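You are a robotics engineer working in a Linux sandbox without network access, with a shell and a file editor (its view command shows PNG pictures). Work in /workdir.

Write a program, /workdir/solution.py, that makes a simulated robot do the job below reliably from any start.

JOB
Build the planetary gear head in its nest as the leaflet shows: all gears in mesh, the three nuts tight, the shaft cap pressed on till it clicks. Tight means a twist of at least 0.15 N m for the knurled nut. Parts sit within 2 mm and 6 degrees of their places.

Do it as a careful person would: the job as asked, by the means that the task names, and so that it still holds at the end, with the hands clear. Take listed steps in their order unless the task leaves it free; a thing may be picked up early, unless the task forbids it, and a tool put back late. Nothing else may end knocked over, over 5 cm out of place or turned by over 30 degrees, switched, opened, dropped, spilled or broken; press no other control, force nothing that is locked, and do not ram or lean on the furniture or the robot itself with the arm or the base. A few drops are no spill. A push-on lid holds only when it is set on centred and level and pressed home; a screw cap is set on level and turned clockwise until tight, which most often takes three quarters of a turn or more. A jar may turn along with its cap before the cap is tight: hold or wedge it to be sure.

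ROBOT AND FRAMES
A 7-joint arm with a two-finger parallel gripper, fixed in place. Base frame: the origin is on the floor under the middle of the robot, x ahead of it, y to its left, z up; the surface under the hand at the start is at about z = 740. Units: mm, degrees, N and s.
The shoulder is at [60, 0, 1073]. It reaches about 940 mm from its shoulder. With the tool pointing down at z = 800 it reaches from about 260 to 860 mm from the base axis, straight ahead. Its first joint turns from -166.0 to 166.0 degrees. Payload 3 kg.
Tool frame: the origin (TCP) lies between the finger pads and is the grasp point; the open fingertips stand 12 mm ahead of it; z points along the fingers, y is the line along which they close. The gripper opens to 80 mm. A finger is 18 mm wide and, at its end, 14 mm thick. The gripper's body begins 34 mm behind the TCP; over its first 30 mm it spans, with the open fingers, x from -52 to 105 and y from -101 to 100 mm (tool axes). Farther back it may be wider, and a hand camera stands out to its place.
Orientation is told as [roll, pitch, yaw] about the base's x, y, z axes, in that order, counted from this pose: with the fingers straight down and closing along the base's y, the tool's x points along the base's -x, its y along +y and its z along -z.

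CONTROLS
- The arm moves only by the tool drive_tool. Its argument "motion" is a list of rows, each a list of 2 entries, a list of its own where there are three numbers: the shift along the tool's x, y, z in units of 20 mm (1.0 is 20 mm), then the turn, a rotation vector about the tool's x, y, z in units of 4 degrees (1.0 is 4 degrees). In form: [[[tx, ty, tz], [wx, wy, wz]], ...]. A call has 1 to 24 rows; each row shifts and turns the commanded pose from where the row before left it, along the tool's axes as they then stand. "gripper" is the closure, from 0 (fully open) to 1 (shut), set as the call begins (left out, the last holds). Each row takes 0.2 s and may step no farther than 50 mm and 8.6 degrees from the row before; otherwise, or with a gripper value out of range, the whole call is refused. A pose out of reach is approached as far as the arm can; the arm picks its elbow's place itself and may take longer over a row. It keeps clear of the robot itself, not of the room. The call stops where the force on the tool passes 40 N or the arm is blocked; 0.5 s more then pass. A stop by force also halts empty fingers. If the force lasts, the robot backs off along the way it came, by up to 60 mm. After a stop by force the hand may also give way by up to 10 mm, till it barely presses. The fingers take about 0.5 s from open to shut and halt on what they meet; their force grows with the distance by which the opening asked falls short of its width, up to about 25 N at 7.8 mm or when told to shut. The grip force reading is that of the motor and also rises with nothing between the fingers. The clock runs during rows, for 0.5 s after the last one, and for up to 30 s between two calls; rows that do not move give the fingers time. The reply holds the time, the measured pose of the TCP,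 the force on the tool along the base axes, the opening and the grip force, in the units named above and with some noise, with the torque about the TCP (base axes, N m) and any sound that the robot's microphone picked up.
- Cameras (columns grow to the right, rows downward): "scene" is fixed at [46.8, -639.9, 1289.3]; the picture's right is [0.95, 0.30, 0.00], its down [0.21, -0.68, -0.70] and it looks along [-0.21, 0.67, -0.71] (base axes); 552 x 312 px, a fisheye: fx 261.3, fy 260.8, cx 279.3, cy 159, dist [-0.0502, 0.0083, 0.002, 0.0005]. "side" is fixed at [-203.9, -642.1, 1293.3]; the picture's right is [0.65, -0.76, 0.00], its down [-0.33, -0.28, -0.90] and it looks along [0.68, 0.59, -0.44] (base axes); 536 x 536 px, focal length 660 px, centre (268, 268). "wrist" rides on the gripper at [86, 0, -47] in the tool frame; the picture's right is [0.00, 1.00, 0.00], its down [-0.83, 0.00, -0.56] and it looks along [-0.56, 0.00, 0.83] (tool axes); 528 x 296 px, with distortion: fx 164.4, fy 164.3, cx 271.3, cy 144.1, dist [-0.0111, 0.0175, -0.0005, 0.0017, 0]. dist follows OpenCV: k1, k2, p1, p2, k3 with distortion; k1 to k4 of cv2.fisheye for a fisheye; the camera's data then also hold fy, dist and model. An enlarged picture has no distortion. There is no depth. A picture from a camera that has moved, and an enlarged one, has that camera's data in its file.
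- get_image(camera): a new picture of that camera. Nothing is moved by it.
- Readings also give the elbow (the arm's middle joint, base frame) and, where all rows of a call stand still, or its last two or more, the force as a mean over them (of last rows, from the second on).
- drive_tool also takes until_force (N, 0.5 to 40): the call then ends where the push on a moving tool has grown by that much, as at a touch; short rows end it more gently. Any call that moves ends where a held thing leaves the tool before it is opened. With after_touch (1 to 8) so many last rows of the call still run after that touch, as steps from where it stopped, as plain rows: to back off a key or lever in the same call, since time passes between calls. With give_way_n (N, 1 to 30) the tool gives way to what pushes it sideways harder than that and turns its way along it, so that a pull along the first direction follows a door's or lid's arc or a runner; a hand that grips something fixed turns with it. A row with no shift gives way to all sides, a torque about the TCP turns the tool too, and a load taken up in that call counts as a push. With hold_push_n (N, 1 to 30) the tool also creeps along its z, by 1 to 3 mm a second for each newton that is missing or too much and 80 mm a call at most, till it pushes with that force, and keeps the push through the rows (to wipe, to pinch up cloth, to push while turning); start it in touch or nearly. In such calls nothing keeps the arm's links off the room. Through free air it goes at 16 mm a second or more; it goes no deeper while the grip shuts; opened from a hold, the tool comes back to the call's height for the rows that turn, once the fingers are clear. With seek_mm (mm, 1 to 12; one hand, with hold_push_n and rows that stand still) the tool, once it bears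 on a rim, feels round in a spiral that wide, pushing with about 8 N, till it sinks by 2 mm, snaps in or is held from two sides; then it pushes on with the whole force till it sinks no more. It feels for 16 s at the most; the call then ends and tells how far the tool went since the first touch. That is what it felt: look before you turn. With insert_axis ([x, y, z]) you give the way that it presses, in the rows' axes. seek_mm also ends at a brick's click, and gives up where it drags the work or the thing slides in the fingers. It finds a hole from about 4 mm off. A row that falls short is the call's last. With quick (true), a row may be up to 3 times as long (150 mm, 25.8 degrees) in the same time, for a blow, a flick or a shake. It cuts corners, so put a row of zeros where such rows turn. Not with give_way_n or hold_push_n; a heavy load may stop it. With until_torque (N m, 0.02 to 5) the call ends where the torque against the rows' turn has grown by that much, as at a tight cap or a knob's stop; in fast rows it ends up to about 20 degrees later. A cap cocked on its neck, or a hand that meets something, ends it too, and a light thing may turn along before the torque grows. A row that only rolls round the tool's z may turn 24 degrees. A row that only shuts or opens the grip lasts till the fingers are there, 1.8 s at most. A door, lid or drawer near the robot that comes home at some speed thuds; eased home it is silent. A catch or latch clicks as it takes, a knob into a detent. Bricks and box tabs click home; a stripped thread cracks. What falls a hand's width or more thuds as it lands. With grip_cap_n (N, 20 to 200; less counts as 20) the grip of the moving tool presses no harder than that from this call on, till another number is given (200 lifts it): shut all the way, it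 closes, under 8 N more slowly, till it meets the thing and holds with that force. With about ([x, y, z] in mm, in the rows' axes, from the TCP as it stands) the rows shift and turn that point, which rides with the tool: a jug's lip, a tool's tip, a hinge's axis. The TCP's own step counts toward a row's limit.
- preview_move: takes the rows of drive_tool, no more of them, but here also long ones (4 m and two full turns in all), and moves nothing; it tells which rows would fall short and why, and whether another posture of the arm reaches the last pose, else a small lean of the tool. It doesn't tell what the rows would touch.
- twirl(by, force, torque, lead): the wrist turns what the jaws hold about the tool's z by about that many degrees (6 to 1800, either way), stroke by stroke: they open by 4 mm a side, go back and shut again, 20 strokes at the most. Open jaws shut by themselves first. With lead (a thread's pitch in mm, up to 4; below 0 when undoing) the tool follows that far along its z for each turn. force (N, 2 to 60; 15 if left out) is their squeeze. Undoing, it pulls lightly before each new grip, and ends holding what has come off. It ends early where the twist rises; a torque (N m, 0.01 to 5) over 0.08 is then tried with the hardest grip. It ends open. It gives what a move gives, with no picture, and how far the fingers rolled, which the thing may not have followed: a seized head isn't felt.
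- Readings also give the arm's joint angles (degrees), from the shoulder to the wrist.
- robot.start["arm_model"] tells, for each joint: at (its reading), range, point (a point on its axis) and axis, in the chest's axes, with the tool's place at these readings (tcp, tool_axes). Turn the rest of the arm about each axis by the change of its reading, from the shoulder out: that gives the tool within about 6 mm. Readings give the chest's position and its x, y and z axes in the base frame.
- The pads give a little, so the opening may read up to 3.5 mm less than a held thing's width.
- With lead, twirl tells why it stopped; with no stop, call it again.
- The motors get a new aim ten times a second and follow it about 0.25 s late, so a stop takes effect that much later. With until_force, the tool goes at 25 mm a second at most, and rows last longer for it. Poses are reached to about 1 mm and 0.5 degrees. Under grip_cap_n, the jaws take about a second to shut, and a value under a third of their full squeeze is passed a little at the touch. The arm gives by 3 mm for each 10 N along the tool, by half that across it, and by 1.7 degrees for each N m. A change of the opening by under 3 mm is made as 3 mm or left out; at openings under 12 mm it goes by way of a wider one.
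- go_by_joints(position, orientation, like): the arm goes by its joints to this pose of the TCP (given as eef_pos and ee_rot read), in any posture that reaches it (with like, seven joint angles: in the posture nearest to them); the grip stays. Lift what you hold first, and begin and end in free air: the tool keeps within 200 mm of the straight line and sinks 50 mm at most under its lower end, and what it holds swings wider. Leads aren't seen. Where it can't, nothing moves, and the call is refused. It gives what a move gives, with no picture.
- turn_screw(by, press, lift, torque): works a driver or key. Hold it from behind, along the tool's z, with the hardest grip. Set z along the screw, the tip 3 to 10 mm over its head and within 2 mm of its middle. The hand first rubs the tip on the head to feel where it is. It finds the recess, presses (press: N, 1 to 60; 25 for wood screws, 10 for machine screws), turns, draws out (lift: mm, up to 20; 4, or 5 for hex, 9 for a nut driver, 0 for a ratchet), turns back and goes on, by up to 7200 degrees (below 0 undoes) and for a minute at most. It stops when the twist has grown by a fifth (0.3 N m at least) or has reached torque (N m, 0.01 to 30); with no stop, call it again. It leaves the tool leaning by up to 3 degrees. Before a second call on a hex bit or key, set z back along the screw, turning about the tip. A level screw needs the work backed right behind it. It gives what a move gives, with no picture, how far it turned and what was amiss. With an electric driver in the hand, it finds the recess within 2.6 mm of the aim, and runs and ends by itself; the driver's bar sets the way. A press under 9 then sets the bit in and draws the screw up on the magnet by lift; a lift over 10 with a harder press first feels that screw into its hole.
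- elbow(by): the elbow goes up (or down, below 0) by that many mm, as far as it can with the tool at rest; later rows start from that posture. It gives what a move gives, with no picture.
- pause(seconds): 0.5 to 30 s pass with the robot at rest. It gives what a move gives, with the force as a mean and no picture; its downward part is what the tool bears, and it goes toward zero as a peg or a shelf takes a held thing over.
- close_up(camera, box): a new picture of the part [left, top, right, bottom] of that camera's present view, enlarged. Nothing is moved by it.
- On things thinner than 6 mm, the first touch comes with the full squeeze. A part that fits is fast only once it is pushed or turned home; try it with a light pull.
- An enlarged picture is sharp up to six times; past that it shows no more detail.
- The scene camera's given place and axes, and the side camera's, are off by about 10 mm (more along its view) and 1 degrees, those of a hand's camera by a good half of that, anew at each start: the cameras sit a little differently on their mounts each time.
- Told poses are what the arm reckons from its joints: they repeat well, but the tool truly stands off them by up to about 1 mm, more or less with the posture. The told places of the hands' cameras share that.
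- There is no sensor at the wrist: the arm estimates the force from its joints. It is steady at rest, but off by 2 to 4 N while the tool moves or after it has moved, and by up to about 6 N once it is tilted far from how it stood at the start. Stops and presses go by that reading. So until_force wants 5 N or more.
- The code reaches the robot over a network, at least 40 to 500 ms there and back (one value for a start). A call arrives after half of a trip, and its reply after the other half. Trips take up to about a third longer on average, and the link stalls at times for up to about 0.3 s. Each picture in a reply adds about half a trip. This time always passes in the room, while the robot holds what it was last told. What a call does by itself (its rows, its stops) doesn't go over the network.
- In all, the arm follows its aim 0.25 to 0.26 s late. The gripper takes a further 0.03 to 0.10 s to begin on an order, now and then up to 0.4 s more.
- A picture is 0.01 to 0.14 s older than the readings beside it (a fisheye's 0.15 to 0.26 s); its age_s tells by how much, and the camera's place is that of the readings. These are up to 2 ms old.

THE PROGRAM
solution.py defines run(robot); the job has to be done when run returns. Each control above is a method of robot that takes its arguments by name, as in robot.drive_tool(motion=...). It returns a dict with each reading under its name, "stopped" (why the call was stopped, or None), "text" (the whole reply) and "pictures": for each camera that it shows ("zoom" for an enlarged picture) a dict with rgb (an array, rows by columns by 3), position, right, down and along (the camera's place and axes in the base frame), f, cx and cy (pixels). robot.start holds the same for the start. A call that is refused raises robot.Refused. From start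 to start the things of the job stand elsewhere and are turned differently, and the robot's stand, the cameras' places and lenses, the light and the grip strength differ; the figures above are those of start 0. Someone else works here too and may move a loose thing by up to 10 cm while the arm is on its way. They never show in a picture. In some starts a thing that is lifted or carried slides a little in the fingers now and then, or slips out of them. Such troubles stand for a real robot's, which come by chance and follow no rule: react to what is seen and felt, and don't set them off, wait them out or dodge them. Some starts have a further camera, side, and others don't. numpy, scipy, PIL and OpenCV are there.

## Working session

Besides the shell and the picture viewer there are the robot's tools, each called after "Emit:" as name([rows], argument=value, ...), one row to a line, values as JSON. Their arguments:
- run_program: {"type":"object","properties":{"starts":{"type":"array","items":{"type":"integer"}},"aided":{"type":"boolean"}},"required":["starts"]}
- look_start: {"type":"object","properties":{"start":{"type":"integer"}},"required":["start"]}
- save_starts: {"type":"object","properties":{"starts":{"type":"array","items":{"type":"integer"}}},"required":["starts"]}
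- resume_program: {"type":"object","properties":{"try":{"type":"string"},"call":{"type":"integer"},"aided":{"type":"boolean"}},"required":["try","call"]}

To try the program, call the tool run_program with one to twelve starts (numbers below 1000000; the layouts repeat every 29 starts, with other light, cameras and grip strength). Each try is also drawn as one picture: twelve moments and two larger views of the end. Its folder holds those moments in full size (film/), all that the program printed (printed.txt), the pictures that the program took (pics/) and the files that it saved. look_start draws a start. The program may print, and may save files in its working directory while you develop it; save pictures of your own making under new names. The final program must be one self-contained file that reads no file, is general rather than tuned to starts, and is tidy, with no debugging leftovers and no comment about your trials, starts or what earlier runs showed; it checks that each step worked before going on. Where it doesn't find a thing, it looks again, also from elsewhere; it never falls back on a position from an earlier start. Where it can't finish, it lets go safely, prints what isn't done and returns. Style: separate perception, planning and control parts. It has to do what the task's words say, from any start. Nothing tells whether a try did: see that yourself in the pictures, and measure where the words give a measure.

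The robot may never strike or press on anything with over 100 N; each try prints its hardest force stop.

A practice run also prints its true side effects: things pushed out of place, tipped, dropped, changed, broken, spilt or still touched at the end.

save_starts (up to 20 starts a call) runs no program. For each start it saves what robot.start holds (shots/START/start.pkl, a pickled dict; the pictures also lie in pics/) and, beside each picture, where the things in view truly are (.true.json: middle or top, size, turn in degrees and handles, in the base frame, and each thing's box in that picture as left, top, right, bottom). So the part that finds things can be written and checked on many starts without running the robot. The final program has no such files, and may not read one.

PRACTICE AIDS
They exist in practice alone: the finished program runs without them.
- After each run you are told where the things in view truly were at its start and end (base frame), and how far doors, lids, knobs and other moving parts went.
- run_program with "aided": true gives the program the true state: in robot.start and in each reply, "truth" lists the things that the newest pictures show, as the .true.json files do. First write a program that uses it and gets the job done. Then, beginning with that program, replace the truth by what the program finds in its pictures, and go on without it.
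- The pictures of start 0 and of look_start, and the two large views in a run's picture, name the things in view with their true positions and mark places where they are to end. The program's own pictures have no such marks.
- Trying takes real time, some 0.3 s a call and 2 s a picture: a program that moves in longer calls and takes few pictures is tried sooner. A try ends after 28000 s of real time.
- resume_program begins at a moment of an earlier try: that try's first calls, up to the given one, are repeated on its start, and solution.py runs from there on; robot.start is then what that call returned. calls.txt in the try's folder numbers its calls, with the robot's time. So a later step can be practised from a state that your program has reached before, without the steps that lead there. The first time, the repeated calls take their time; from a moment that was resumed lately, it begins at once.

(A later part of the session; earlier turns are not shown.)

```bash
cd /workdir; cat src/20_view.py src/25_find.py
```

```text
# ======================================================================================
# Perception: pictures, and the fitting of shapes to their edges
# ======================================================================================

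FINGERTIP = 12.0
CAMERA_ON_TOOL = np.array([86.0, 0.0, -47.0])
CAMERA_AXES = np.array([[0, 1, 0], [-0.83, 0, -0.56], [-0.56, 0, 0.83]]).T


def hand_boxes(opening):
    """The hand as boxes in the tool frame: x, y and z ranges."""
    inner = opening / 2
    fingers = [((-9.5, 9.5), (inner, inner + 14), (-10, FINGERTIP)),
               ((-10.5, 10.5), (inner + 7, inner + 20), (-20, -8)),
               ((-11, 11), (inner + 10, inner + 27), (-34, -18))]
    mirrored = [(x, (-y[1], -y[0]), z) for x, y, z in fingers]
    return fingers + mirrored + [((-19, 19), (-102, 102), (-50, -34)),
                                 ((-24, 24), (-104, 104), (-75, -50)),
                                 ((-32, 32), (-104, 104), (-130, -75)),
                                 ((-53, -24), (-22, 22), (-110, -56)),
                                 ((66, 108), (-17, 17), (-80, -34)),
                                 ((24, 90), (-8, 8), (-115, -62))]


class View:
    """A picture of the wrist camera. `mount` corrects the told camera: a shift and a turn."""

    def __init__(self, picture, tool, opening, mount):
        self.rgb = picture["rgb"]
        self.tool, self.opening = tool, opening
        self.focal = np.array([picture["f"], picture.get("fy", picture["f"])])
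        self.centre = np.array([picture["cx"], picture["cy"]]) - 0.5
        self.lens = picture.get("dist")
        left, _, right = np.linalg.svd(np.array([picture[k] for k in ("right", "down", "along")]).T)
        self.told = pose(picture["position"], left @ right)
        self.tone = cv2.GaussianBlur(np.sqrt(self.rgb.astype(np.float32) * 255 + 1000), (0, 0), 0.8)
        self.set_mount(mount)

    def set_mount(self, mount):
        self.camera = self.told @ pose(mount[:3], rotation(mount[3:]))
        self.eye = self.camera[:3, 3]

    @cached_property
    def tints(self):
        """For each pixel, on a log scale: red over green, blue over green, and green."""
        logs = np.log(cv2.GaussianBlur(self.rgb.astype(np.float32), (0, 0), 0.7) + 8)
        return np.dstack([logs[..., 0] - logs[..., 1], logs[..., 2] - logs[..., 1], logs[..., 1]])

    @cached_property
    def slopes(self):
        """For each pixel, how clearly an edge passes through it and how that edge runs."""
        along_x, along_y = (cv2.Sobel(self.tone, cv2.CV_32F, *order, scale=1 / 8) for order in ((1, 0), (0, 1)))
        xx, yy, xy = (along_x ** 2).sum(2), (along_y ** 2).sum(2), (along_x * along_y).sum(2)
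        return np.dstack([xx - yy, 2 * xy]) / (xx + yy + 30.0)[..., None]

    def project(self, points):
        local = (points - self.eye) @ self.camera[:3, :3]
        flat = local[..., :2] / np.maximum(local[..., 2:], 1.0)
        return self.centre + self.focal * (flat if self.lens is None else flat * self.stretch(flat))

    def stretch(self, flat):
        square = np.minimum((flat ** 2).sum(-1, keepdims=True), 4.0)
        return 1 + self.lens[0] * square + self.lens[1] * square ** 2

    def ground(self, pixels, height):
        """Where the rays through the pixels meet a level plane."""
        flat = seen = (pixels - self.centre) / self.focal
        for _ in range(0 if self.lens is None else 5):
            flat = seen / self.stretch(flat)
        rays = np.concatenate([flat, np.ones_like(flat[..., :1])], -1) @ self.camera[:3, :3].T
        return self.eye + rays * (height - self.eye[2]) / np.minimum(rays[..., 2:], -0.05)

    def pixels(self):
        height, width = self.rgb.shape[:2]
        return np.dstack(np.meshgrid(np.arange(width), np.arange(height))).astype(float)

    def scale_at(self, point):
        """Pixels per mm at that point."""
        return self.focal[0] / np.linalg.norm(point - self.eye)

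    def contains(self, pixels, margin=1):
        height, width = self.rgb.shape[:2]
        return np.all((pixels >= margin) & (pixels <= np.array([width, height]) - 1 - margin), -1)

    def sample(self, image, pixels):
        grid = pixels.reshape(-1, pixels.shape[-2], 2).astype(np.float32)
        values = cv2.remap(image, grid, None, cv2.INTER_LINEAR, borderMode=cv2.BORDER_REPLICATE)
        return values.reshape(pixels.shape[:-1] + image.shape[2:])

    def behind_fingers(self, points, margin=0.6):
        to_tool = inverse(self.tool)
        eye = transform(to_tool, self.eye)
        ray = transform(to_tool, points) - eye
        ray = np.where(np.abs(ray) < 1e-6, 1e-6, ray)
        hidden = np.zeros(points.shape[:-1], bool)
        for box in hand_boxes(self.opening)[:7]:
            low, high = np.array(box).T + [[-margin], [margin]]
            first, second = (low - eye) / ray, (high - eye) / ray
            enters, leaves = np.minimum(first, second).max(-1), np.maximum(first, second).min(-1)
            hidden |= (enters < leaves) & (enters < 1) & (leaves > 0)
        return hidden

    def shows(self, points):
        return self.contains(self.project(points)) & ~self.behind_fingers(points)


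RAY_STEPS = np.concatenate([np.arange(0.4, 4, 0.4), np.arange(4, 20, 1.2), np.arange(20, 110, 3.0)])


def behind_solids(solids, points, eye, slack=0.35):
    """Which points the solids hide from the eye; all in the solids' frame."""
    rays = points[:, None] + unit(eye - points)[:, None] * RAY_STEPS[:, None]
    hidden = np.zeros(len(points), bool)
    for x, y, bottom, top, bore, radius in solids:
        out = np.hypot(rays[..., 0] - x, rays[..., 1] - y)
        inside = (rays[..., 2] > bottom + slack) & (rays[..., 2] < top - slack) & (out < radius - slack)
        hidden |= (inside & (out > bore + slack if bore else True)).any(1)
    return hidden


def outline(shape, frame, view, blockers=()):
    """Points on the edges of the shape that the view can see, and the edges' directions there."""
    eye = transform(inverse(frame), view.eye)
    points, tangents = [], []
    for x, y, z, radius in shape.rims:
        count = int(np.clip(8 + 3.2 * radius, 14, 96))
        angles = (np.arange(count) + 0.5) * 360 / count
        points.append([x, y, z] + radius * direction(angles))
        tangents.append(direction(angles + 90))
    for x, y, bottom, top, radius in shape.shafts:
        towards = np.array([eye[0] - x, eye[1] - y])
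        if np.linalg.norm(towards) > 1.3 * radius:
            spread = np.degrees(np.arccos(radius / np.linalg.norm(towards)))
            for side in (-1, 1):
                foot = [x, y, 0] + radius * direction(bearing_of(towards) + side * spread)
                heights = np.linspace(bottom, top, int(np.clip((top - bottom) / 1.2, 2, 16)))
                points.append(foot + heights[:, None] * UP)
                tangents.append(np.tile(UP, (len(heights), 1)))
    points, tangents = np.concatenate(points), np.concatenate(tangents)
    world = transform(frame, points)
    keep = view.shows(world) & ~behind_solids(shape.solids, points, eye)
    for other in blockers:
        to_other = inverse(other.frame)
        keep &= ~behind_solids(other.shape.solids, transform(to_other, world), transform(to_other, view.eye))
    return points[keep], tangents[keep]


def edge_normals(view, frame, points, tangents):
    """Where the points lie in the picture, and the directions across their edges."""
    pixels = view.project(transform(frame, points))
    along = unit(view.project(transform(frame, points + 0.1 * tangents)) - pixels)
    return pixels, along[..., ::-1] * [1, -1]


def find_edges(view, pixels, normals, reach):
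    """The offset along each normal of the best edge within reach, and that edge's strength."""
    steps = np.arange(-reach - 1.5, reach + 1.51, 0.5)
    profile = view.sample(view.tone, pixels[:, None] + steps[:, None] * normals[:, None])
    slope, steps = np.linalg.norm(profile[:, 2:] - profile[:, :-2], axis=-1), steps[1:-1]
    before, middle, after = slope[:, :-2], slope[:, 1:-1], slope[:, 2:]
    peaks = (middle >= before) & (middle > after)
    merit = np.sqrt(middle) * peaks * np.exp(-0.5 * (steps[1:-1] / reach) ** 2)
    best = (np.arange(len(pixels)), merit.argmax(1))
    curve = np.minimum(before[best] - 2 * middle[best] + after[best], -1e-6)
    offset = steps[1:-1][best[1]] + 0.25 * (before[best] - after[best]) / curve
    found = merit[best] > 0
    return np.where(found, offset, 0), middle[best] * found


def edge_weight(strength):
    return np.clip((strength - 2.0) / 8.0, 0, 1)


def search(shape, guesses, view, shifts, blur_mm, blockers=()):
    """Tries every guessed pose at every shift. Gives (score, pose) for each guess, best first."""
    edges = cv2.GaussianBlur(view.slopes, (0, 0), max(0.6, blur_mm * view.scale_at(guesses[0][:3, 3])))
    results = []
    for guess in guesses:
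        points, tangents = outline(shape, guess, view, blockers)
        if len(points) < 12:
            continue
        normals = edge_normals(view, guess, points, tangents)[1]
        wanted = np.stack([normals[:, 0] ** 2 - normals[:, 1] ** 2, 2 * normals.prod(1)], -1)
        pixels = view.project(transform(guess, points) + shifts[:, None])
        scores = ((view.sample(edges, pixels) * wanted).sum(-1) * view.contains(pixels)).mean(1)
        results.append((float(scores.max()), shifted(guess, shifts[scores.argmax()])))
    return sorted(results, key=lambda result: -result[0])


def shift_grid(reach, step, first=(1, 0, 0), second=(0, 1, 0)):
    steps = np.arange(-round(reach / step), round(reach / step) + 1) * step
    a, b = (grid.ravel() for grid in np.meshgrid(steps, steps))
    keep = np.hypot(a, b) <= reach + step / 2
    return a[keep, None] * np.array(first, float) + b[keep, None] * np.array(second, float)


def match_edges(shape, frame, view, reach_mm, blockers=()):
    """Pairs the shape's visible edge points with edges of the picture."""
    points, tangents = outline(shape, frame, view, blockers)
    if not len(points):
        return points, np.zeros((0, 2)), np.zeros((0, 2)), np.zeros(0)
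    pixels, normals = edge_normals(view, frame, points, tangents)
    offset, strength = find_edges(view, pixels, normals, max(1.2, reach_mm * view.scale_at(frame[:3, 3])))
    return points, pixels + offset[:, None] * normals, normals, edge_weight(strength)


def edge_errors(frame, view, match):
    points, targets, normals, _ = match
    return ((view.project(transform(frame, points)) - targets) * normals).sum(1)


def agreement(shape, frame, views, blockers=()):
    """The share of the shape's visible edge points that lie on an edge of the pictures."""
    hits = []
    for view in views:
        match = match_edges(shape, frame, view, 0.3, blockers)
        allowed = max(0.8, 0.22 * view.scale_at(frame[:3, 3]))
        hits.append(match[3] * (np.abs(edge_errors(frame, view, match)) < allowed))
    hits = np.concatenate(hits)
    return float(hits.sum() / max(len(hits), 25))


def refine(shape, frame, views, freedom, axes=np.eye(3), blockers=(), reaches=(1.2, 0.7, 0.4, 0.3, 0.3)):
    """Moves a pose onto the edges in the views. `freedom` tells how far it is expected to be off:
    three shifts and three turns along `axes`, about the middle of the shape's top."""
    freedom = np.maximum(np.asarray(freedom, float), 1e-6)
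    pivot = pose(transform(frame, [0, 0, shape.height]), axes)
    rest = inverse(pivot) @ frame

    def moved(change):
        return pivot @ pose(change[:3], rotation(change[3:])) @ rest

    change = np.zeros(6)
    for reach in reaches:
        matches = [match_edges(shape, moved(change), view, reach, blockers) for view in views]
        weight = np.concatenate([match[3] for match in matches])
        scale = np.concatenate([np.full(len(match[3]), view.scale_at(pivot[:3, 3]))
                                for view, match in zip(views, matches)])
        spread = np.maximum(0.35 * reach, 0.4 / scale)

        def errors(change):
            frame = moved(change)
            return np.concatenate([edge_errors(frame, *pair) for pair in zip(views, matches)]) / scale

        now = errors(change)
        slopes = np.stack([(errors(change + 0.01 * step) - now) / 0.01 for step in np.eye(6)], 1)
        step = np.zeros(6)
        for _ in range(6):
            trust = weight / (1 + ((now + slopes @ step) / spread) ** 2) / 0.5 ** 2
            step = -np.linalg.solve(slopes.T * trust @ slopes + np.diag(freedom ** -2),
                                    slopes.T @ (trust * now) + change / freedom ** 2)
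        change = change + step
    return moved(change)


def calibrate(views, nest, mount):
    """Finds the camera's true mount and the nest's place together, from views of the nest.
    The nest's height is taken as given."""
    def nest_at(values):
        return upright([values[6], values[7], nest[2, 3]], values[8])

    values = np.concatenate([mount, nest[:2, 3], [yaw_of(nest)]])
    spread = 3.0
    for round_ in range(5):
        matches = []
        for view in views:
            view.set_mount(values[:6])
            seen = nest_at(values)
            if round_ < 2:
                seen = search(NEST, [seen], view, shift_grid(14 if round_ == 0 else 4, 1.0), 0.8)[0][1]
                seen = refine(NEST, seen, [view], [3, 3, 6, 1, 1, 2], reaches=(2.5, 2, 1.5, 1, 0.7))
            matches.append(match_edges(NEST, seen, view, 0.8 if round_ < 3 else 0.5))

        def errors(values):
            parts = [values[:3] / 20, values[3:6] / 2]
            for view, match in zip(views, matches):
                view.set_mount(values[:6])
                parts.append(edge_errors(nest_at(values), view, match) * match[3])
            return np.concatenate(parts)

        values = least_squares(errors, values, loss="soft_l1", f_scale=spread, max_nfev=12).x
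        spread = max(0.3, spread / 3)
    for view in views:
        view.set_mount(values[:6])
    return values[:6], nest_at(values)



# ======================================================================================
# Perception: finding the nest, the leaflet and the parts on the green mat
# ======================================================================================

def plan_grid(frame, xs, ys):
    """A grid of points in a frame's level plane; rows run along its x."""
    x, y = np.meshgrid(xs, ys, indexing="ij")
    return transform(frame, np.dstack([x, y, np.zeros_like(x)]))


def from_above(view, mask, grid):
    """A mask of the picture, laid onto the grid."""
    return (view.sample(mask.astype(np.float32), view.project(grid)) > 0.5) & view.shows(grid)


def is_blue(tints):
    return (tints[..., 1] - tints[..., 0] > 0.6) & (tints[..., 1] > 0.1)


def spot_nest(view, table):
    """The place where a disc of the nest's size is bluest, if it is mostly blue."""
    steps = np.arange(-700.0, 700.0, 4.0)
    grid = plan_grid(upright([*view.eye[:2], table + NEST_TOP]), steps, steps)
    disc = cv2.getStructuringElement(cv2.MORPH_ELLIPSE, (29, 29)).astype(np.float32)
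    share = cv2.filter2D(from_above(view, is_blue(view.tints), grid).astype(np.float32), -1, disc / disc.sum())
    if share.max() < 0.62:
        return None
    return grid[np.unravel_index(share.argmax(), share.shape)] - NEST_TOP * UP


def fit_nest(view, spot):
    guesses = [upright(spot, yaw) for yaw in range(0, 360, 5)]
    nest = search(NEST, guesses, view, shift_grid(26, 1.5), 1.3)[0][1]
    nest = refine(NEST, nest, [view], [5, 5, 8, 1, 1, 3], reaches=(3, 2, 1.5, 1, 0.7))
    return upright(nest[:3, 3], yaw_of(nest)) if agreement(NEST, nest, [view]) > 0.25 else None


def mat_colour(view, nest):
    """The mat's colour, taken from a ring round the nest."""
    distance = np.linalg.norm(view.ground(view.pixels(), nest[2, 3]) - nest[:3, 3], axis=-1)
    return np.median(view.tints[(distance > 100) & (distance < 190)], axis=0)


def off_mat(view, mat, sheen=0.0):
    """How surely each pixel shows something else than the mat, from 0 to 1."""
    red, blue, _ = np.moveaxis(view.tints - mat, 2, 0)
    return np.clip(np.maximum(red - 0.13 - 0.7 * sheen, blue - 0.22) / 0.14, 0, 1).astype(np.float32)


def find_leaflet(view, mat, nest):
    """The leaflet's stand, from the near edge of the large pale patch behind the nest."""
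    step = 2.0
    xs, ys = np.arange(110, 480, step), np.arange(-420, 420, step)
    patch = from_above(view, off_mat(view, mat) > 0.5, plan_grid(nest, xs, ys))
    patch = cv2.morphologyEx(ndimage.binary_fill_holes(patch).astype(np.uint8), cv2.MORPH_OPEN, np.ones((9, 9)))
    seen = patch.any(0)
    starts = patch[1:] > patch[:-1]
    edge = np.array([(xs[row + 1], ys[column]) for row, column in np.argwhere(starts & seen)]).reshape(-1, 2)
    best = np.zeros(len(edge), bool)
    for angle in np.arange(-30, 30.1, 0.5):
        along = edge @ direction(angle)[:2]
        counts, bins = np.histogram(along, np.arange(0, 700, 2.0))
        near = np.abs(along - bins[ndimage.uniform_filter1d(counts, 3).argmax()] - 1) < 3.5
        best = near if near.sum() > best.sum() else best
    if best.sum() * step < 200:
        return None
    slope, offset = np.polyfit(edge[best, 1], edge[best, 0], 1)
    foot = nest @ upright([offset, 0, 0], -np.degrees(np.arctan(slope)))
    ys = np.arange(-450, 450, step)
    strip = from_above(view, off_mat(view, mat) > 0.5, plan_grid(foot, np.arange(6.0, 15.0), ys)).mean(0) > 0.5
    runs, _ = ndimage.label(strip)
    ends = ys[runs == np.bincount(runs[strip]).argmax()][[0, -1]]
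    return foot @ upright([0, ends.mean(), 0]), (ends[1] - ends[0]) / 2


def paint(mask, thing, project):
    """Draws the outline of a thing, filled, into a mask."""
    def fill(points, value):
        cv2.fillConvexPoly(mask, cv2.convexHull(np.round(points * 8).astype(np.int32)), value, shift=3)

    for (*_, bore, radius), ends in zip(thing.shape.solids, thing.circles()):
        pixels = np.clip(project(ends), -2000, 3000)
        fill(pixels.reshape(-1, 2), 1)
        if bore > 20:
            middles = pixels.mean(1, keepdims=True)
            holes = (middles + (pixels - middles) * bore / radius).astype(np.float32)
            area, hole = cv2.intersectConvexConvex(*holes)
            if area > 0:
                fill(hole.reshape(-1, 2), 0)
    return mask


def silhouette(view, things, margin=0.0):
    """Where the things are in the picture, widened by so many mm."""
    covered = np.zeros(view.rgb.shape[:2], bool)
    for thing in things:
        if (thing.middle - view.eye) @ view.camera[:3, 2] > thing.shape.radius:
            mask = paint(np.zeros(covered.shape, np.uint8), thing, view.project)
            if mask.any():
                width = margin * view.scale_at(thing.middle) + (1.5 if margin else 0)
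                covered |= cv2.distanceTransform(1 - mask, cv2.DIST_L2, 3) <= width
    return covered


def nest_pixels(view, mat, nest):
    """The pixels that show the nest itself: its blue disc and its dark plate."""
    corners = (PLATE_HALF + 3) * np.sqrt(2) * direction(np.arange(45, 360, 90))
    plate = np.zeros(view.rgb.shape[:2], np.uint8)
    pixels = view.project(transform(nest, np.concatenate([corners, corners + PLATE_TOP * UP])))
    cv2.fillConvexPoly(plate, cv2.convexHull(np.round(np.clip(pixels, -2000, 3000)).astype(np.int32)), 1)
    within = silhouette(view, [Thing(NEST, nest)], 3.0) | plate.astype(bool)
    blue = ndimage.binary_dilation(is_blue(view.tints), iterations=2)
    on_mat = off_mat(view, mat) < 0.2
    dark = view.tints[..., 2] < (np.median(view.tints[on_mat][:, 2]) if on_mat.any() else mat[2]) - 0.05
    return within & (blue | dark & (view.tints[..., 1] - mat[1] > -0.2))


def sheen_of(view, mat, table):
    """How much paler than elsewhere the mat is about each pixel, where it mirrors a lamp."""
    shrink = min(1.0, 0.1 / view.scale_at(view.ground(view.pixels().mean((0, 1)), table)))
    paler = cv2.resize(view.tints[..., 0] - mat[0], None, fx=shrink, fy=shrink, interpolation=cv2.INTER_AREA)
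    paler = np.clip(ndimage.grey_opening(paler, size=11), 0, 0.18).astype(np.float32)
    return cv2.resize(paler, view.rgb.shape[1::-1], interpolation=cv2.INTER_LINEAR)


def unexplained(view, mat, bench, things):
    """For each pixel, from 0 to 1, how surely it shows something that is neither mat nor nest; and
    which pixels tell nothing, since the fingers, the leaflet, the wall or these things are there."""
    ground = view.ground(view.pixels(), bench.table)
    hidden = view.behind_fingers(ground, 2.5) | silhouette(view, [t for t in things if t.shape is not NEST], 3.0)
    for block in bench.blocks:
        hidden |= block.hides(ground, view.eye, 6.0)
    return off_mat(view, mat, sheen_of(view, mat, bench.table)) * ~nest_pixels(view, mat, bench.nest), hidden


def vanished(view, mat, bench):
    """The loose things whose places are in plain view and show only the mat."""
    strange, hidden = unexplained(view, mat, bench, bench.fixed)
    gone = []
    for thing in bench.loose:
        if view.shows(thing.hull()).all() and unit(view.eye - thing.middle)[2] > 0.65:
            within = silhouette(view, [thing])
            if within.any() and np.mean(hidden[within]) < 0.1 and np.mean(strange[within]) < 0.12:
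                gone.append(thing)
    return gone


def new_patches(view, mat, bench, widest_angle):
    """The patches of a part's size that nothing known explains, as points on the table; the largest first."""
    strange, hidden = unexplained(view, mat, bench, bench.fixed + bench.loose)
    labels, _ = ndimage.label(ndimage.binary_closing((strange > 0.5) & ~hidden, np.ones((3, 3))), np.ones((3, 3)))
    patches = []
    for index, box in enumerate(ndimage.find_objects(labels)):
        pixels = np.argwhere(labels[box] == index + 1)[:, ::-1] + [box[1].start, box[0].start]
        points = view.ground(pixels.astype(float), bench.table)
        middle = points.mean(0)
        cell = np.cross(*(view.ground(pixels.mean(0) + np.eye(2), bench.table)
                          - view.ground(pixels.mean(0), bench.table)))
        area = len(pixels) * abs(cell[2])
        angle = np.degrees(np.arccos(unit(view.eye - middle)[2]))
        whole = view.contains(pixels).all() and np.ptp(points, axis=0).max() < 330
        if whole and area > 90 and angle < widest_angle and bench.spans(middle):
            patches.append((area, points))
    return [points for _, points in sorted(patches, key=lambda patch: -patch[0])]
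```

```bash
cd /workdir; cat src/27_identify.py src/30_camera.py src/40_plan.py
```

```text
LEAST_LIKENESS, LEAST_AGREEMENT = 0.24, 0.25


def resting_pose(shape, tilt, yaw, point):
    """The shape at rest on a level surface, with its middle over the point."""
    axes = rotation([0, 0, yaw]) @ tilted(tilt)
    return pose(point - axes[:, 2] * shape.height / 2 * [1, 1, 0] - shape.lowest(axes) * UP, axes)


def resting_poses(shape, tilt, point):
    """The ways in which the shape rests at that tilt that look different."""
    if 0 < tilt < 180:
        yaws = range(0, 180 if shape.reversible else 360, 15 if shape.radius < 30 else 10)
    else:
        yaws = range(0, shape.period, 8) if shape.keyed else [0]
    return [resting_pose(shape, tilt, yaw, point) for yaw in yaws]


def best_cover(shape, frames, view, evidence):
    """Shifts each pose to where its outline covers the most of the evidence.
    Gives (pixels covered, pose) for each, best first."""
    shrink = min(1.0, 12 / (shape.radius + shape.height / 2) / view.scale_at(frames[0][:3, 3]))
    small = cv2.resize(evidence, None, fx=shrink, fy=shrink, interpolation=cv2.INTER_AREA)
    results = []
    for frame in frames:
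        thing = Thing(shape, frame)
        corner = view.project(thing.middle) * shrink - 24
        stamp = paint(np.zeros((49, 49), np.uint8), thing, lambda points: view.project(points) * shrink - corner)
        sums = cv2.filter2D(small, -1, stamp.astype(np.float32), borderType=cv2.BORDER_CONSTANT)
        pixel = (np.array(np.unravel_index(sums.argmax(), sums.shape)[::-1]) + 0.5) / shrink - 0.5
        results.append((sums.max() / shrink ** 2, shifted(frame, view.ground(pixel, thing.middle[2]) - thing.middle)))
    return sorted(results, key=lambda result: -result[0])


def spins_of(shape, frame):
    """The pose, turned about the shape's own axis to all angles that look different."""
    return [frame @ upright([0, 0, 0], spin) for spin in (range(0, shape.period, 5) if shape.keyed else [0])]


def lies_tilted(frame):
    return 10 < tilt_of(frame) < 170


def fit_resting(shape, guesses, view, reach, blockers=()):
    """The resting pose near one of the guesses that lies best on the view's edges."""
    found = search(shape, guesses, view, shift_grid(reach, min(0.8, reach / 6)), min(0.5, reach / 8), blockers)
    if not found:
        return None
    frame, spin = found[0][1], 3 * shape.keyed
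    if not lies_tilted(frame):
        return refine(shape, frame, [view], [2, 2, 0, 0, 0, spin], blockers=blockers)
    frame = refine(shape, frame, [view], [2, 2, 0, 0, 0, 8], blockers=blockers, reaches=(2, 1.5, 1, 0.7))
    return refine(shape, frame, [view], [1, 1, 1, 2, 2, spin], frame[:3, :3], blockers)


def colour_of(thing, view, mat, strange, hidden):
    """The name of a thing's colour. Shiny parts mirror the mat in their flanks; matt ones do not."""
    within = silhouette(view, [thing]) & ~hidden
    around_it = silhouette(view, [thing], 14.0) & ~silhouette(view, [thing], 4.0) & (strange < 0.2) & ~hidden
    if (within & (strange > 0.5)).sum() < 20:
        return None
    tints = view.tints - (np.median(view.tints[around_it], 0) if around_it.any() else mat)
    reds, blues, greens = tints[within & (strange > 0.5)].T
    if np.mean(blues - reds > 0.1) > 0.15:
        return "blue" if np.mean(blues - reds > 0.1) > 0.75 else "partly blue"
    if np.median(blues) < -0.1:
        return "golden"
    if np.median(greens) < -0.3:
        return "black"
    low, high = np.percentile(tints[within][:, 0], [15, 75])
    slant = np.degrees(np.arccos(unit(view.eye - thing.middle)[2]))
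    return "matt" if low > (0.55 + 0.0035 * slant) * high else "shiny"


def hue_mask(shape, view, mat):
    """The pixels whose hue the shape can have."""
    red, blue, _ = np.moveaxis(view.tints - mat, 2, 0)
    golden, bluish = blue < -0.12, blue - red > 0.1
    return {"golden": golden, "blue": bluish, "partly blue": ~golden}.get(shape.colours[0], ~golden & ~bluish)


def likeness(thing, view, own, hidden):
    """How well a thing's edges and outline match the picture, from 0 to 1; `own` holds the pixels that may be its."""
    within = silhouette(view, [thing]) & ~hidden
    labels, _ = ndimage.label(own & silhouette(view, [thing], 12.0))
    blob = own & np.isin(labels, np.unique(labels[within & own]))
    shared = (within & blob).sum()
    overlap = shared / max(shared + (blob & ~within).sum() + 0.35 * (within & ~blob).sum(), 1)
    return agreement(thing.shape, thing.frame, [view]) * overlap * min(1.0, 1.3 * view.shows(thing.hull()).mean())


def onto_support(thing, view, bench):
    """A thing that was taken to rest on the table is slid along the line of sight onto the nest, if it is there."""
    for height in (NEST_TOP, PLATE_TOP):
        towards = view.eye - thing.middle
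        moved = shifted(thing.frame, towards * height / towards[2])
        x, y, _ = transform(inverse(bench.nest), Thing(thing.shape, moved).middle)
        if np.hypot(x, y) < NEST_RADIUS if height == NEST_TOP else max(abs(x), abs(y)) < PLATE_HALF:
            return Thing(thing.shape, fit_resting(thing.shape, [moved], view, 2.0))
    return thing


def identify(view, mat, bench, patch):
    """The part that is in view about the patch, a set of points on the table, and not yet known; or None."""
    strange, hidden = unexplained(view, mat, bench, bench.fixed + bench.loose)
    near = np.zeros(hidden.shape, np.uint8)
    cv2.fillConvexPoly(near, cv2.convexHull(np.round(view.project(patch)).astype(np.int32)), 1)
    near = cv2.distanceTransform(1 - near, cv2.DIST_L2, 3) < 25 * view.scale_at(patch.mean(0))
    options = []
    for shape in dict.fromkeys(bench.wanted + [HOLDER]):
        own = (strange > 0.5) & hue_mask(shape, view, mat) & ~hidden
        evidence = np.where(own, near, -0.35 * ~hidden).astype(np.float32)
        for tilt in shape.rests:
            covers = best_cover(shape, resting_poses(shape, tilt, patch.mean(0)), view, evidence)
            options.append((covers[0][0], shape, [frame for _, frame in covers[:3]], own))
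    enough = max(30, 0.35 * max(option[0] for option in options))
    best, best_score = None, LEAST_LIKENESS
    for _, shape, frames, own in [option for option in options if option[0] > enough]:
        if lies_tilted(frames[0]):
            frames = [spun for frame in frames for spun in spins_of(shape, frame)]
        frame = fit_resting(shape, frames if lies_tilted(frames[0]) else spins_of(shape, frames[0]), view, 7.0)
        if frame is not None:
            thing = Thing(shape, frame)
            score = likeness(thing, view, own, hidden) * (0.72 if tilt_of(frame) > 10 and shape.radius < 20 else 1)
            if score > best_score and colour_of(thing, view, mat, strange, hidden) in shape.colours:
                best, best_score = thing, score
    return best and onto_support(best, view, bench)


def tooth_phase(view, frame):
    """By how much a planet gear's nearest tooth is turned from the x axis of that frame."""
    angles = np.arange(0, 360, 0.5)
    points = transform(frame, 10 * direction(angles) + 11.8 * UP)
    light = view.sample(view.tone, view.project(points)[None])[0][:, [0, 2]].sum(1)
    light -= ndimage.uniform_filter1d(light, len(angles) // PLANET_TEETH, mode="wrap")
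    wave = (light * np.exp(1j * np.radians(angles * PLANET_TEETH)))[view.shows(points)].sum()
    return float(np.degrees(np.angle(wave)) / PLANET_TEETH)


def measure(thing, views):
    """The thing's pose from several close views."""
    shape, frame = thing.shape, thing.frame
    frame = search(shape, [frame], views[-1], shift_grid(3, 0.4), 0.3)[0][1]
    if lies_tilted(frame):
        frame = refine(shape, frame, views, [2, 2, 2, 3, 3, 3 * shape.keyed], frame[:3, :3], reaches=(2, 1.2, 0.7, 0.4))
    else:
        frame = refine(shape, frame, views, [2, 2, 1.5, 0, 0, 2 * shape.keyed], reaches=(2, 1.2, 0.7, 0.4, 0.3))
    return Thing(shape, frame), min(agreement(shape, frame, [view]) for view in views)


def fit_held(shape, frame, view):
    """The pose of a part in the hand, which may have slid down or swung round the pads since it had this one."""
    axes, pads = view.tool[:3, :3], pose(view.tool[:3, 3] + 7 * view.tool[:3, 2], view.tool[:3, :3])
    still = refine(shape, frame, [view], [0.25, 0.5, 0.25, 0.3, 0.5, 1.0 * shape.keyed], axes)
    swings = [pads @ pose(axes=rotation([0, angle, 0])) @ inverse(pads) @ frame for angle in range(-12, 13, 2)]
    slid = search(shape, swings, view, np.arange(-10, 2.1, 0.3)[:, None] * UP, 0.3)[0][1]
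    slid = refine(shape, slid, [view], [0.4, 0.5, 1.5, 0.5, 3, 1.5 * shape.keyed], axes)
    scores = [agreement(shape, option, [view]) for option in (still, slid)]
    return (slid, scores[1]) if scores[1] > scores[0] + 0.06 else (still, scores[0])


def fit_pins(pins, planets, view, blockers):
    """The pose of a carrier's pins, which may have turned; the first so many carry planet gears."""
    shape = PINS
    for x, y, _ in PIN_CIRCLE * direction(120 * np.arange(planets)):
        shape = replace(shape, rims=shape.rims + [(x, y, *rim[2:]) for rim in STEEL_PLANET.rims],
                        solids=shape.solids + [(x, y, *solid[2:]) for solid in STEEL_PLANET.solids])
    guesses = [pins @ upright([0, 0, 0], turn) for turn in np.arange(-24, 24.1, 1.5)]
    frame = search(shape, guesses, view, shift_grid(0.6, 0.6), 0.4, blockers)[0][1]
    frame = refine(shape, shifted(frame, pins[:3, 3] - frame[:3, 3]), [view], [0.2, 0.2, 0.3, 0, 0, 2], blockers=blockers)
    return upright([*frame[:2, 3], pins[2, 3]], yaw_of(frame))


def fit_seated(shape, seat, view, highest, blockers):
    """The pose of a part that is on its seat or stuck up to so far above it."""
    turns = range(-20, 21, 2) if shape in (OUTPUT_CARRIER, STAGE_CARRIER) else [0]
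    guesses = [seat @ upright([0, 0, 0], turn) for turn in turns]
    fits = []
    for heights in (np.arange(-1.5, 1.6, 0.3), np.arange(2, highest, 0.3)):
        for _, frame in search(shape, guesses, view, heights[:, None] * UP, 0.3, blockers)[:1]:
            frame = refine(shape, frame, [view], [0.3, 0.3, 1.5, 1, 1, 2 * shape.keyed], blockers=blockers)
            fits.append((agreement(shape, frame, [view], blockers), frame))
    score, frame = max(fits, key=lambda fit: fit[0], default=(0.0, seat))
    return frame, score


class Camera:
    """Takes the pictures of the wrist camera."""
    SHARPEST = 6.0

    def __init__(self, robot, arm):
        self.robot, self.arm = robot, arm
        self.mount = np.zeros(6)
        self.model = self.whole()
        self.on_tool = inverse(arm.tool) @ self.model.told

    def view_of(self, picture):
        return View(picture, self.arm.tool, self.arm.opening, self.mount)

    def whole(self):
        return self.view_of(self.robot.get_image(camera="wrist")["pictures"]["wrist"])

    def part(self, box):
        reply = self.robot.close_up(camera="wrist", box=[float(side) for side in box])
        return self.view_of(reply["pictures"]["zoom"])

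    def framing(self, points):
        """An enlarged picture that just holds the points."""
        self.model.told = self.arm.tool @ self.on_tool
        self.model.set_mount(self.mount)
        size = np.array(self.model.rgb.shape[1::-1], float)
        pixels = np.clip(self.model.project(points), 0, size)
        low, high = pixels.min(0), pixels.max(0)
        half = size / 2 * np.clip(((high - low) / size).max(), 1 / self.SHARPEST, 0.9)
        middle = np.clip((low + high) / 2, half, size - half)
        return self.part([*(middle - half), *(middle + half)])


# ======================================================================================
# Planning: reach, clearance and ways
# ======================================================================================

SHOULDER = np.array([60.0, 0.0, 1073.0])
WRIST_BEHIND, WRIST_ASIDE = 207.0, 88.0
WRIST_NEAREST, WRIST_EASY, WRIST_FARTHEST = 228.0, 706.0, 716.0
UPPER_ARM, FOREARM, FOREARM_KINK = 326.6, 392.8, 12.1
ROLL_MIDDLE, ROLL_SPAN, WIDEST_TWIST = -45.0, 150.0, 80.0
TRAVEL_MARGIN, TRAVEL_HEADROOM = 16.0, 12.0
TRAVEL_STEP, RISE_STEP, SINK_STEP = 30.0, 16.0, 10.0


def azimuth_of(point):
    return bearing_of(point - SHOULDER)


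def arm_posture(tool):
    """The arm at this pose with its elbow up: the wrist's place, and the angles of its fifth and last joint."""
    axis = tool[:3, 2]
    behind = tool[:3, 3] - WRIST_BEHIND * axis
    outward = direction(azimuth_of(behind))
    for _ in range(4):
        reach = behind - WRIST_ASIDE * outward - SHOULDER
        stretch, ahead, left = np.linalg.norm(reach), *direction(bearing_of(reach) + np.array([0, 90]))
        spread = np.clip((stretch ** 2 + FOREARM ** 2 - UPPER_ARM ** 2) / (2 * stretch * FOREARM), -1, 1)
        pitch = np.arcsin(reach[2] / stretch) - np.arccos(spread) - np.radians(FOREARM_KINK)
        hinge = np.cross(np.cos(pitch) * ahead + np.sin(pitch) * UP, axis)
        hinge = np.copysign(1, hinge @ left) * hinge + 0.03 * left
        outward = unit(np.cross(axis, hinge))
    twist = np.degrees(np.arccos(np.clip(unit(hinge) @ left, -1, 1)))
    roll = np.degrees(np.arctan2(outward @ tool[:3, 1], -outward @ tool[:3, 0]))
    return behind - WRIST_ASIDE * outward, twist, ROLL_MIDDLE + wrap(roll - ROLL_MIDDLE)


def stretch_of(tool):
    """How far the arm must stretch from the shoulder to the wrist for this pose."""
    return float(np.linalg.norm(arm_posture(tool)[0] - SHOULDER))


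def wrist_turn(tool):
    """How far the last joint stands from the middle of its range."""
    return abs(arm_posture(tool)[2] - ROLL_MIDDLE)


def split_pose(tool):
    """A tool pose as its heading, counted from the arm's azimuth, and the tilt laid over that."""
    across = np.cross(-UP, tool[:3, 2])
    tilt = unit(across) * np.degrees(np.arctan2(np.linalg.norm(across), -tool[2, 2]))
    heading = heading_of(pose(axes=rotation(-tilt) @ tool[:3, :3])) - azimuth_of(tool[:3, 3])
    roll = arm_posture(tool)[2]
    return wrap(heading + roll) - roll, tilt


def lean_of(tool):
    return 180 - tilt_of(tool)


def reachable(tool, farthest=WRIST_FARTHEST):
    wrist, twist, roll = arm_posture(tool)
    return (WRIST_NEAREST <= np.linalg.norm(wrist - SHOULDER) <= farthest
            and twist < WIDEST_TWIST and abs(roll - ROLL_MIDDLE) <= ROLL_SPAN)


def leaned_into_reach(tool):
    """The pose, leaned towards or away from the robot by as little as its reach needs."""
    across = direction(azimuth_of(tool[:3, 3]) + 90) * (1 if stretch_of(tool) < WRIST_NEAREST else -1)
    for lean in range(46):
        leaned = pose(tool[:3, 3], rotation(lean * across) @ tool[:3, :3])
        if WRIST_NEAREST <= stretch_of(leaned) <= WRIST_FARTHEST:
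            return leaned
    return tool


def box_points(box, step):
    """Points on the edges and the front face of a box."""
    ticks = [np.linspace(low, high, int(np.ceil((high - low) / step)) + 1) for low, high in box]
    grid = np.stack(np.meshgrid(*ticks), -1).reshape(-1, 3)
    sides = (grid == np.array(box)[:, 0]) | (grid == np.array(box)[:, 1])
    return grid[(sides.sum(1) >= 2) | (grid[:, 2] == box[2][1])]


@cache
def finger_points(opening):
    return np.concatenate([box_points(box, 4) for box in hand_boxes(opening)[:6]])


BODY_POINTS = np.concatenate(
    [box_points(box, 6) for box in hand_boxes(0)[6:7] + hand_boxes(0)[9:]]
    + [box_points(box, 14) for box in hand_boxes(0)[7:9] + [((-55, 55), (-55, 55), (-290, -130))]])


@cache
def hand_points(opening):
    """Points on the hand and the wrist, in the tool frame."""
    return np.concatenate([finger_points(opening), BODY_POINTS])


def swept_points(tool, points):
    """The hand's points at that pose, with points along the underside of the forearm."""
    wrist = arm_posture(tool)[0]
    along = wrist + np.arange(0, 241, 40)[:, None] * unit(SHOULDER - wrist)
    sides = 65 * np.array([-UP, direction(azimuth_of(wrist) + 90), direction(azimuth_of(wrist) - 90)])
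    return np.concatenate([transform(tool, points), (along[:, None] + sides).reshape(-1, 3)])


def line(start, end, step, turn=8.0):
    """Poses at even steps on the straight way to `end`."""
    swing = rotation_vector(start[:3, :3].T @ end[:3, :3])
    shift = end[:3, 3] - start[:3, 3]
    count = int(np.ceil(max(1, np.linalg.norm(shift) / step, np.linalg.norm(swing) / turn)))
    return [pose(start[:3, 3] + shift * share, start[:3, :3] @ rotation(swing * share))
            for share in np.arange(1, count + 1) / count]


def arc(start, end, height, dip):
    """Poses on a level way round the robot, drawn in towards it by `dip` in the middle."""
    ends = []
    for tool in (start, end):
        heading, tilt = split_pose(tool)
        ends.append(np.array([azimuth_of(tool[:3, 3]), level_distance(tool[:3, 3], SHOULDER), heading, *tilt]))
    change = ends[1] - ends[0]
    length = np.hypot(np.radians(change[0]) * max(ends[0][1], ends[1][1]), abs(change[1]) + 2 * dip)
    turn = np.hypot(change[0] + change[2], np.linalg.norm(change[3:]))
    poses = []
    for share in np.linspace(0, 1, 1 + int(np.ceil(max(1, length / TRAVEL_STEP, turn / 7.5)))):
        azimuth, radius, heading, *tilt = ends[0] + share * change
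        place = SHOULDER + max(radius - dip * np.sin(np.pi * share), min(radius, 340)) * direction(azimuth)
        level = tool_pose([*place[:2], height], azimuth + heading)
        poses.append(leaned_into_reach(pose(level[:3, 3], rotation(tilt) @ level[:3, :3])))
    return poses


def plan_way(start, end, points, bench):
    """Two lists of poses: one takes the hand's points up and across all obstacles, the other down to `end`."""
    obstacles = bench.obstacles()
    ways = []
    for dip in (0, 90, 180):
        height = max(start[2, 3], end[2, 3])
        for _ in range(6):
            across = arc(start, end, height, dip)
            clouds = [swept_points(tool, points) for tool in across]
            lacking = TRAVEL_HEADROOM - min(min(obstacles.headroom(cloud, TRAVEL_MARGIN),
                                                cloud[:, 2].min() - bench.loose_top) for cloud in clouds)
            if lacking <= 0:
                ways.append((height + dip / 3, across))
                break
            height += lacking + 0.5
        if ways and ways[0][0] < max(start[2, 3], end[2, 3], bench.table + 200) + 1:
            break
    if not ways:
        raise Trouble("there is no free way for the arm")
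    across = min(ways, key=lambda way: way[0])[1]
    rise = [leaned_into_reach(tool) for tool in line(start, across[0], RISE_STEP)]
    sink = [leaned_into_reach(tool) for tool in line(across[-1], end, SINK_STEP)[:-1]] + [end]
    return in_rows(start, rise + rise[-1:] + across[1:]), in_rows(across[-1], sink)


def in_rows(start, poses):
    """The poses, with more put between those that are too far apart for one row."""
    rows = [start]
    for tool in poses:
        rows += line(rows[-1], tool, TRAVEL_STEP * 1.3, 8.4)
    return rows[1:]


def camera_over(point, heading, lean):
    """The tool pose that has the camera at that point."""
    tool = tool_pose([0, 0, 0], heading, lean)
    return shifted(tool, point - transform(tool, CAMERA_ON_TOOL))


def in_free_air(tool, opening, bench, obstacles):
    cloud = swept_points(tool, hand_points(opening))
    return cloud[:, 2].min() > bench.loose_top + 4 and obstacles.gap(cloud) > 12


def bench_cells(bench):
    """Points all over the part of the table that can be reached."""
    cells = plan_grid(bench.nest, np.arange(-200, 440, 40.0), np.arange(-600, 601, 40.0)).reshape(-1, 3)
    distances = np.linalg.norm((cells - SHOULDER)[:, :2], axis=1)
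    free = [all(block.gap(cell[None]) > 0 for block in bench.blocks) for cell in cells]
    return cells[(distances > 200) & (distances < 920) & free]


def covered(cells, tool, bench):
    """Which cells the camera has in good view from that pose."""
    eye = transform(tool, CAMERA_ON_TOOL)
    rays = unit(cells - eye)
    across, down, along = (rays @ tool[:3, :3] @ CAMERA_AXES).T
    good = (rays[:, 2] < -0.76) & (np.abs(across) < 1.25 * along) & (down > -0.68 * along) & (down < 0.24 * along)
    for block in bench.blocks:
        good &= ~block.hides(cells, eye, 0.0)
    return good


def next_look(cells, height, start, opening, bench):
    """The pose, with the camera so high over the table, that shows the most of these cells."""
    options = []
    for cell in cells[::max(1, len(cells) // 40)]:
        azimuth = azimuth_of(cell)
        distance = level_distance(cell, SHOULDER)
        place = cell + direction(azimuth) * (np.clip(distance, 330, 760) - distance)
        for heading in azimuth + np.arange(-90, 181, 45):
            tool = camera_over(place + height * UP, heading, -20.0)
            if reachable(tool, WRIST_EASY):
                effort = (abs(split_pose(tool)[0] - split_pose(start)[0]) / 2000
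                          + level_distance(tool[:3, 3], start[:3, 3]) / 3000)
                options.append((covered(cells, tool, bench).sum() * (1 - effort), tool))
    obstacles = bench.obstacles()
    for gain, tool in sorted(options, key=lambda option: -option[0]):
        if gain > 0 and in_free_air(tool, opening, bench, obstacles):
            return tool
    return None


def in_view(points, tool, bench):
    """Whether the camera has all the points in its picture from that pose, with no block in the way."""
    eye = transform(tool, CAMERA_ON_TOOL)
    across, down, along = ((points - eye) @ tool[:3, :3] @ CAMERA_AXES).T
    inside = (np.abs(across) < 1.4 * along) & (down > -0.82 * along) & (down < 0.3 * along)
    return inside.all() and not any(block.hides(points, eye, 0.0).any() for block in bench.blocks)


def look_pose(points, heading, height, bench):
    """A pose that shows the points from as nearly above as can be, at about that heading and height."""
    middle, obstacles = points.mean(0) * [1, 1, 0], bench.obstacles()
    options = product((0, 30, -30, 60, -60, 90, -90, 135, -135, 180), (5, 25, 50, 90, 140), (0, -20, 20), (0, 50, 110))
    for turn, back, lean, higher in sorted(options, key=lambda option: np.abs(option) @ [1 / 50, 1 / 40, 1 / 15, 1 / 50]):
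        eye = middle - back * direction(heading + turn) + (bench.table + height + higher) * UP
        tool = camera_over(eye, heading + turn, lean)
        if reachable(tool, WRIST_EASY) and in_view(points, tool, bench) and in_free_air(tool, 80, bench, obstacles):
            return tool
    raise Trouble("there is no pose from which the camera could see that place")
```

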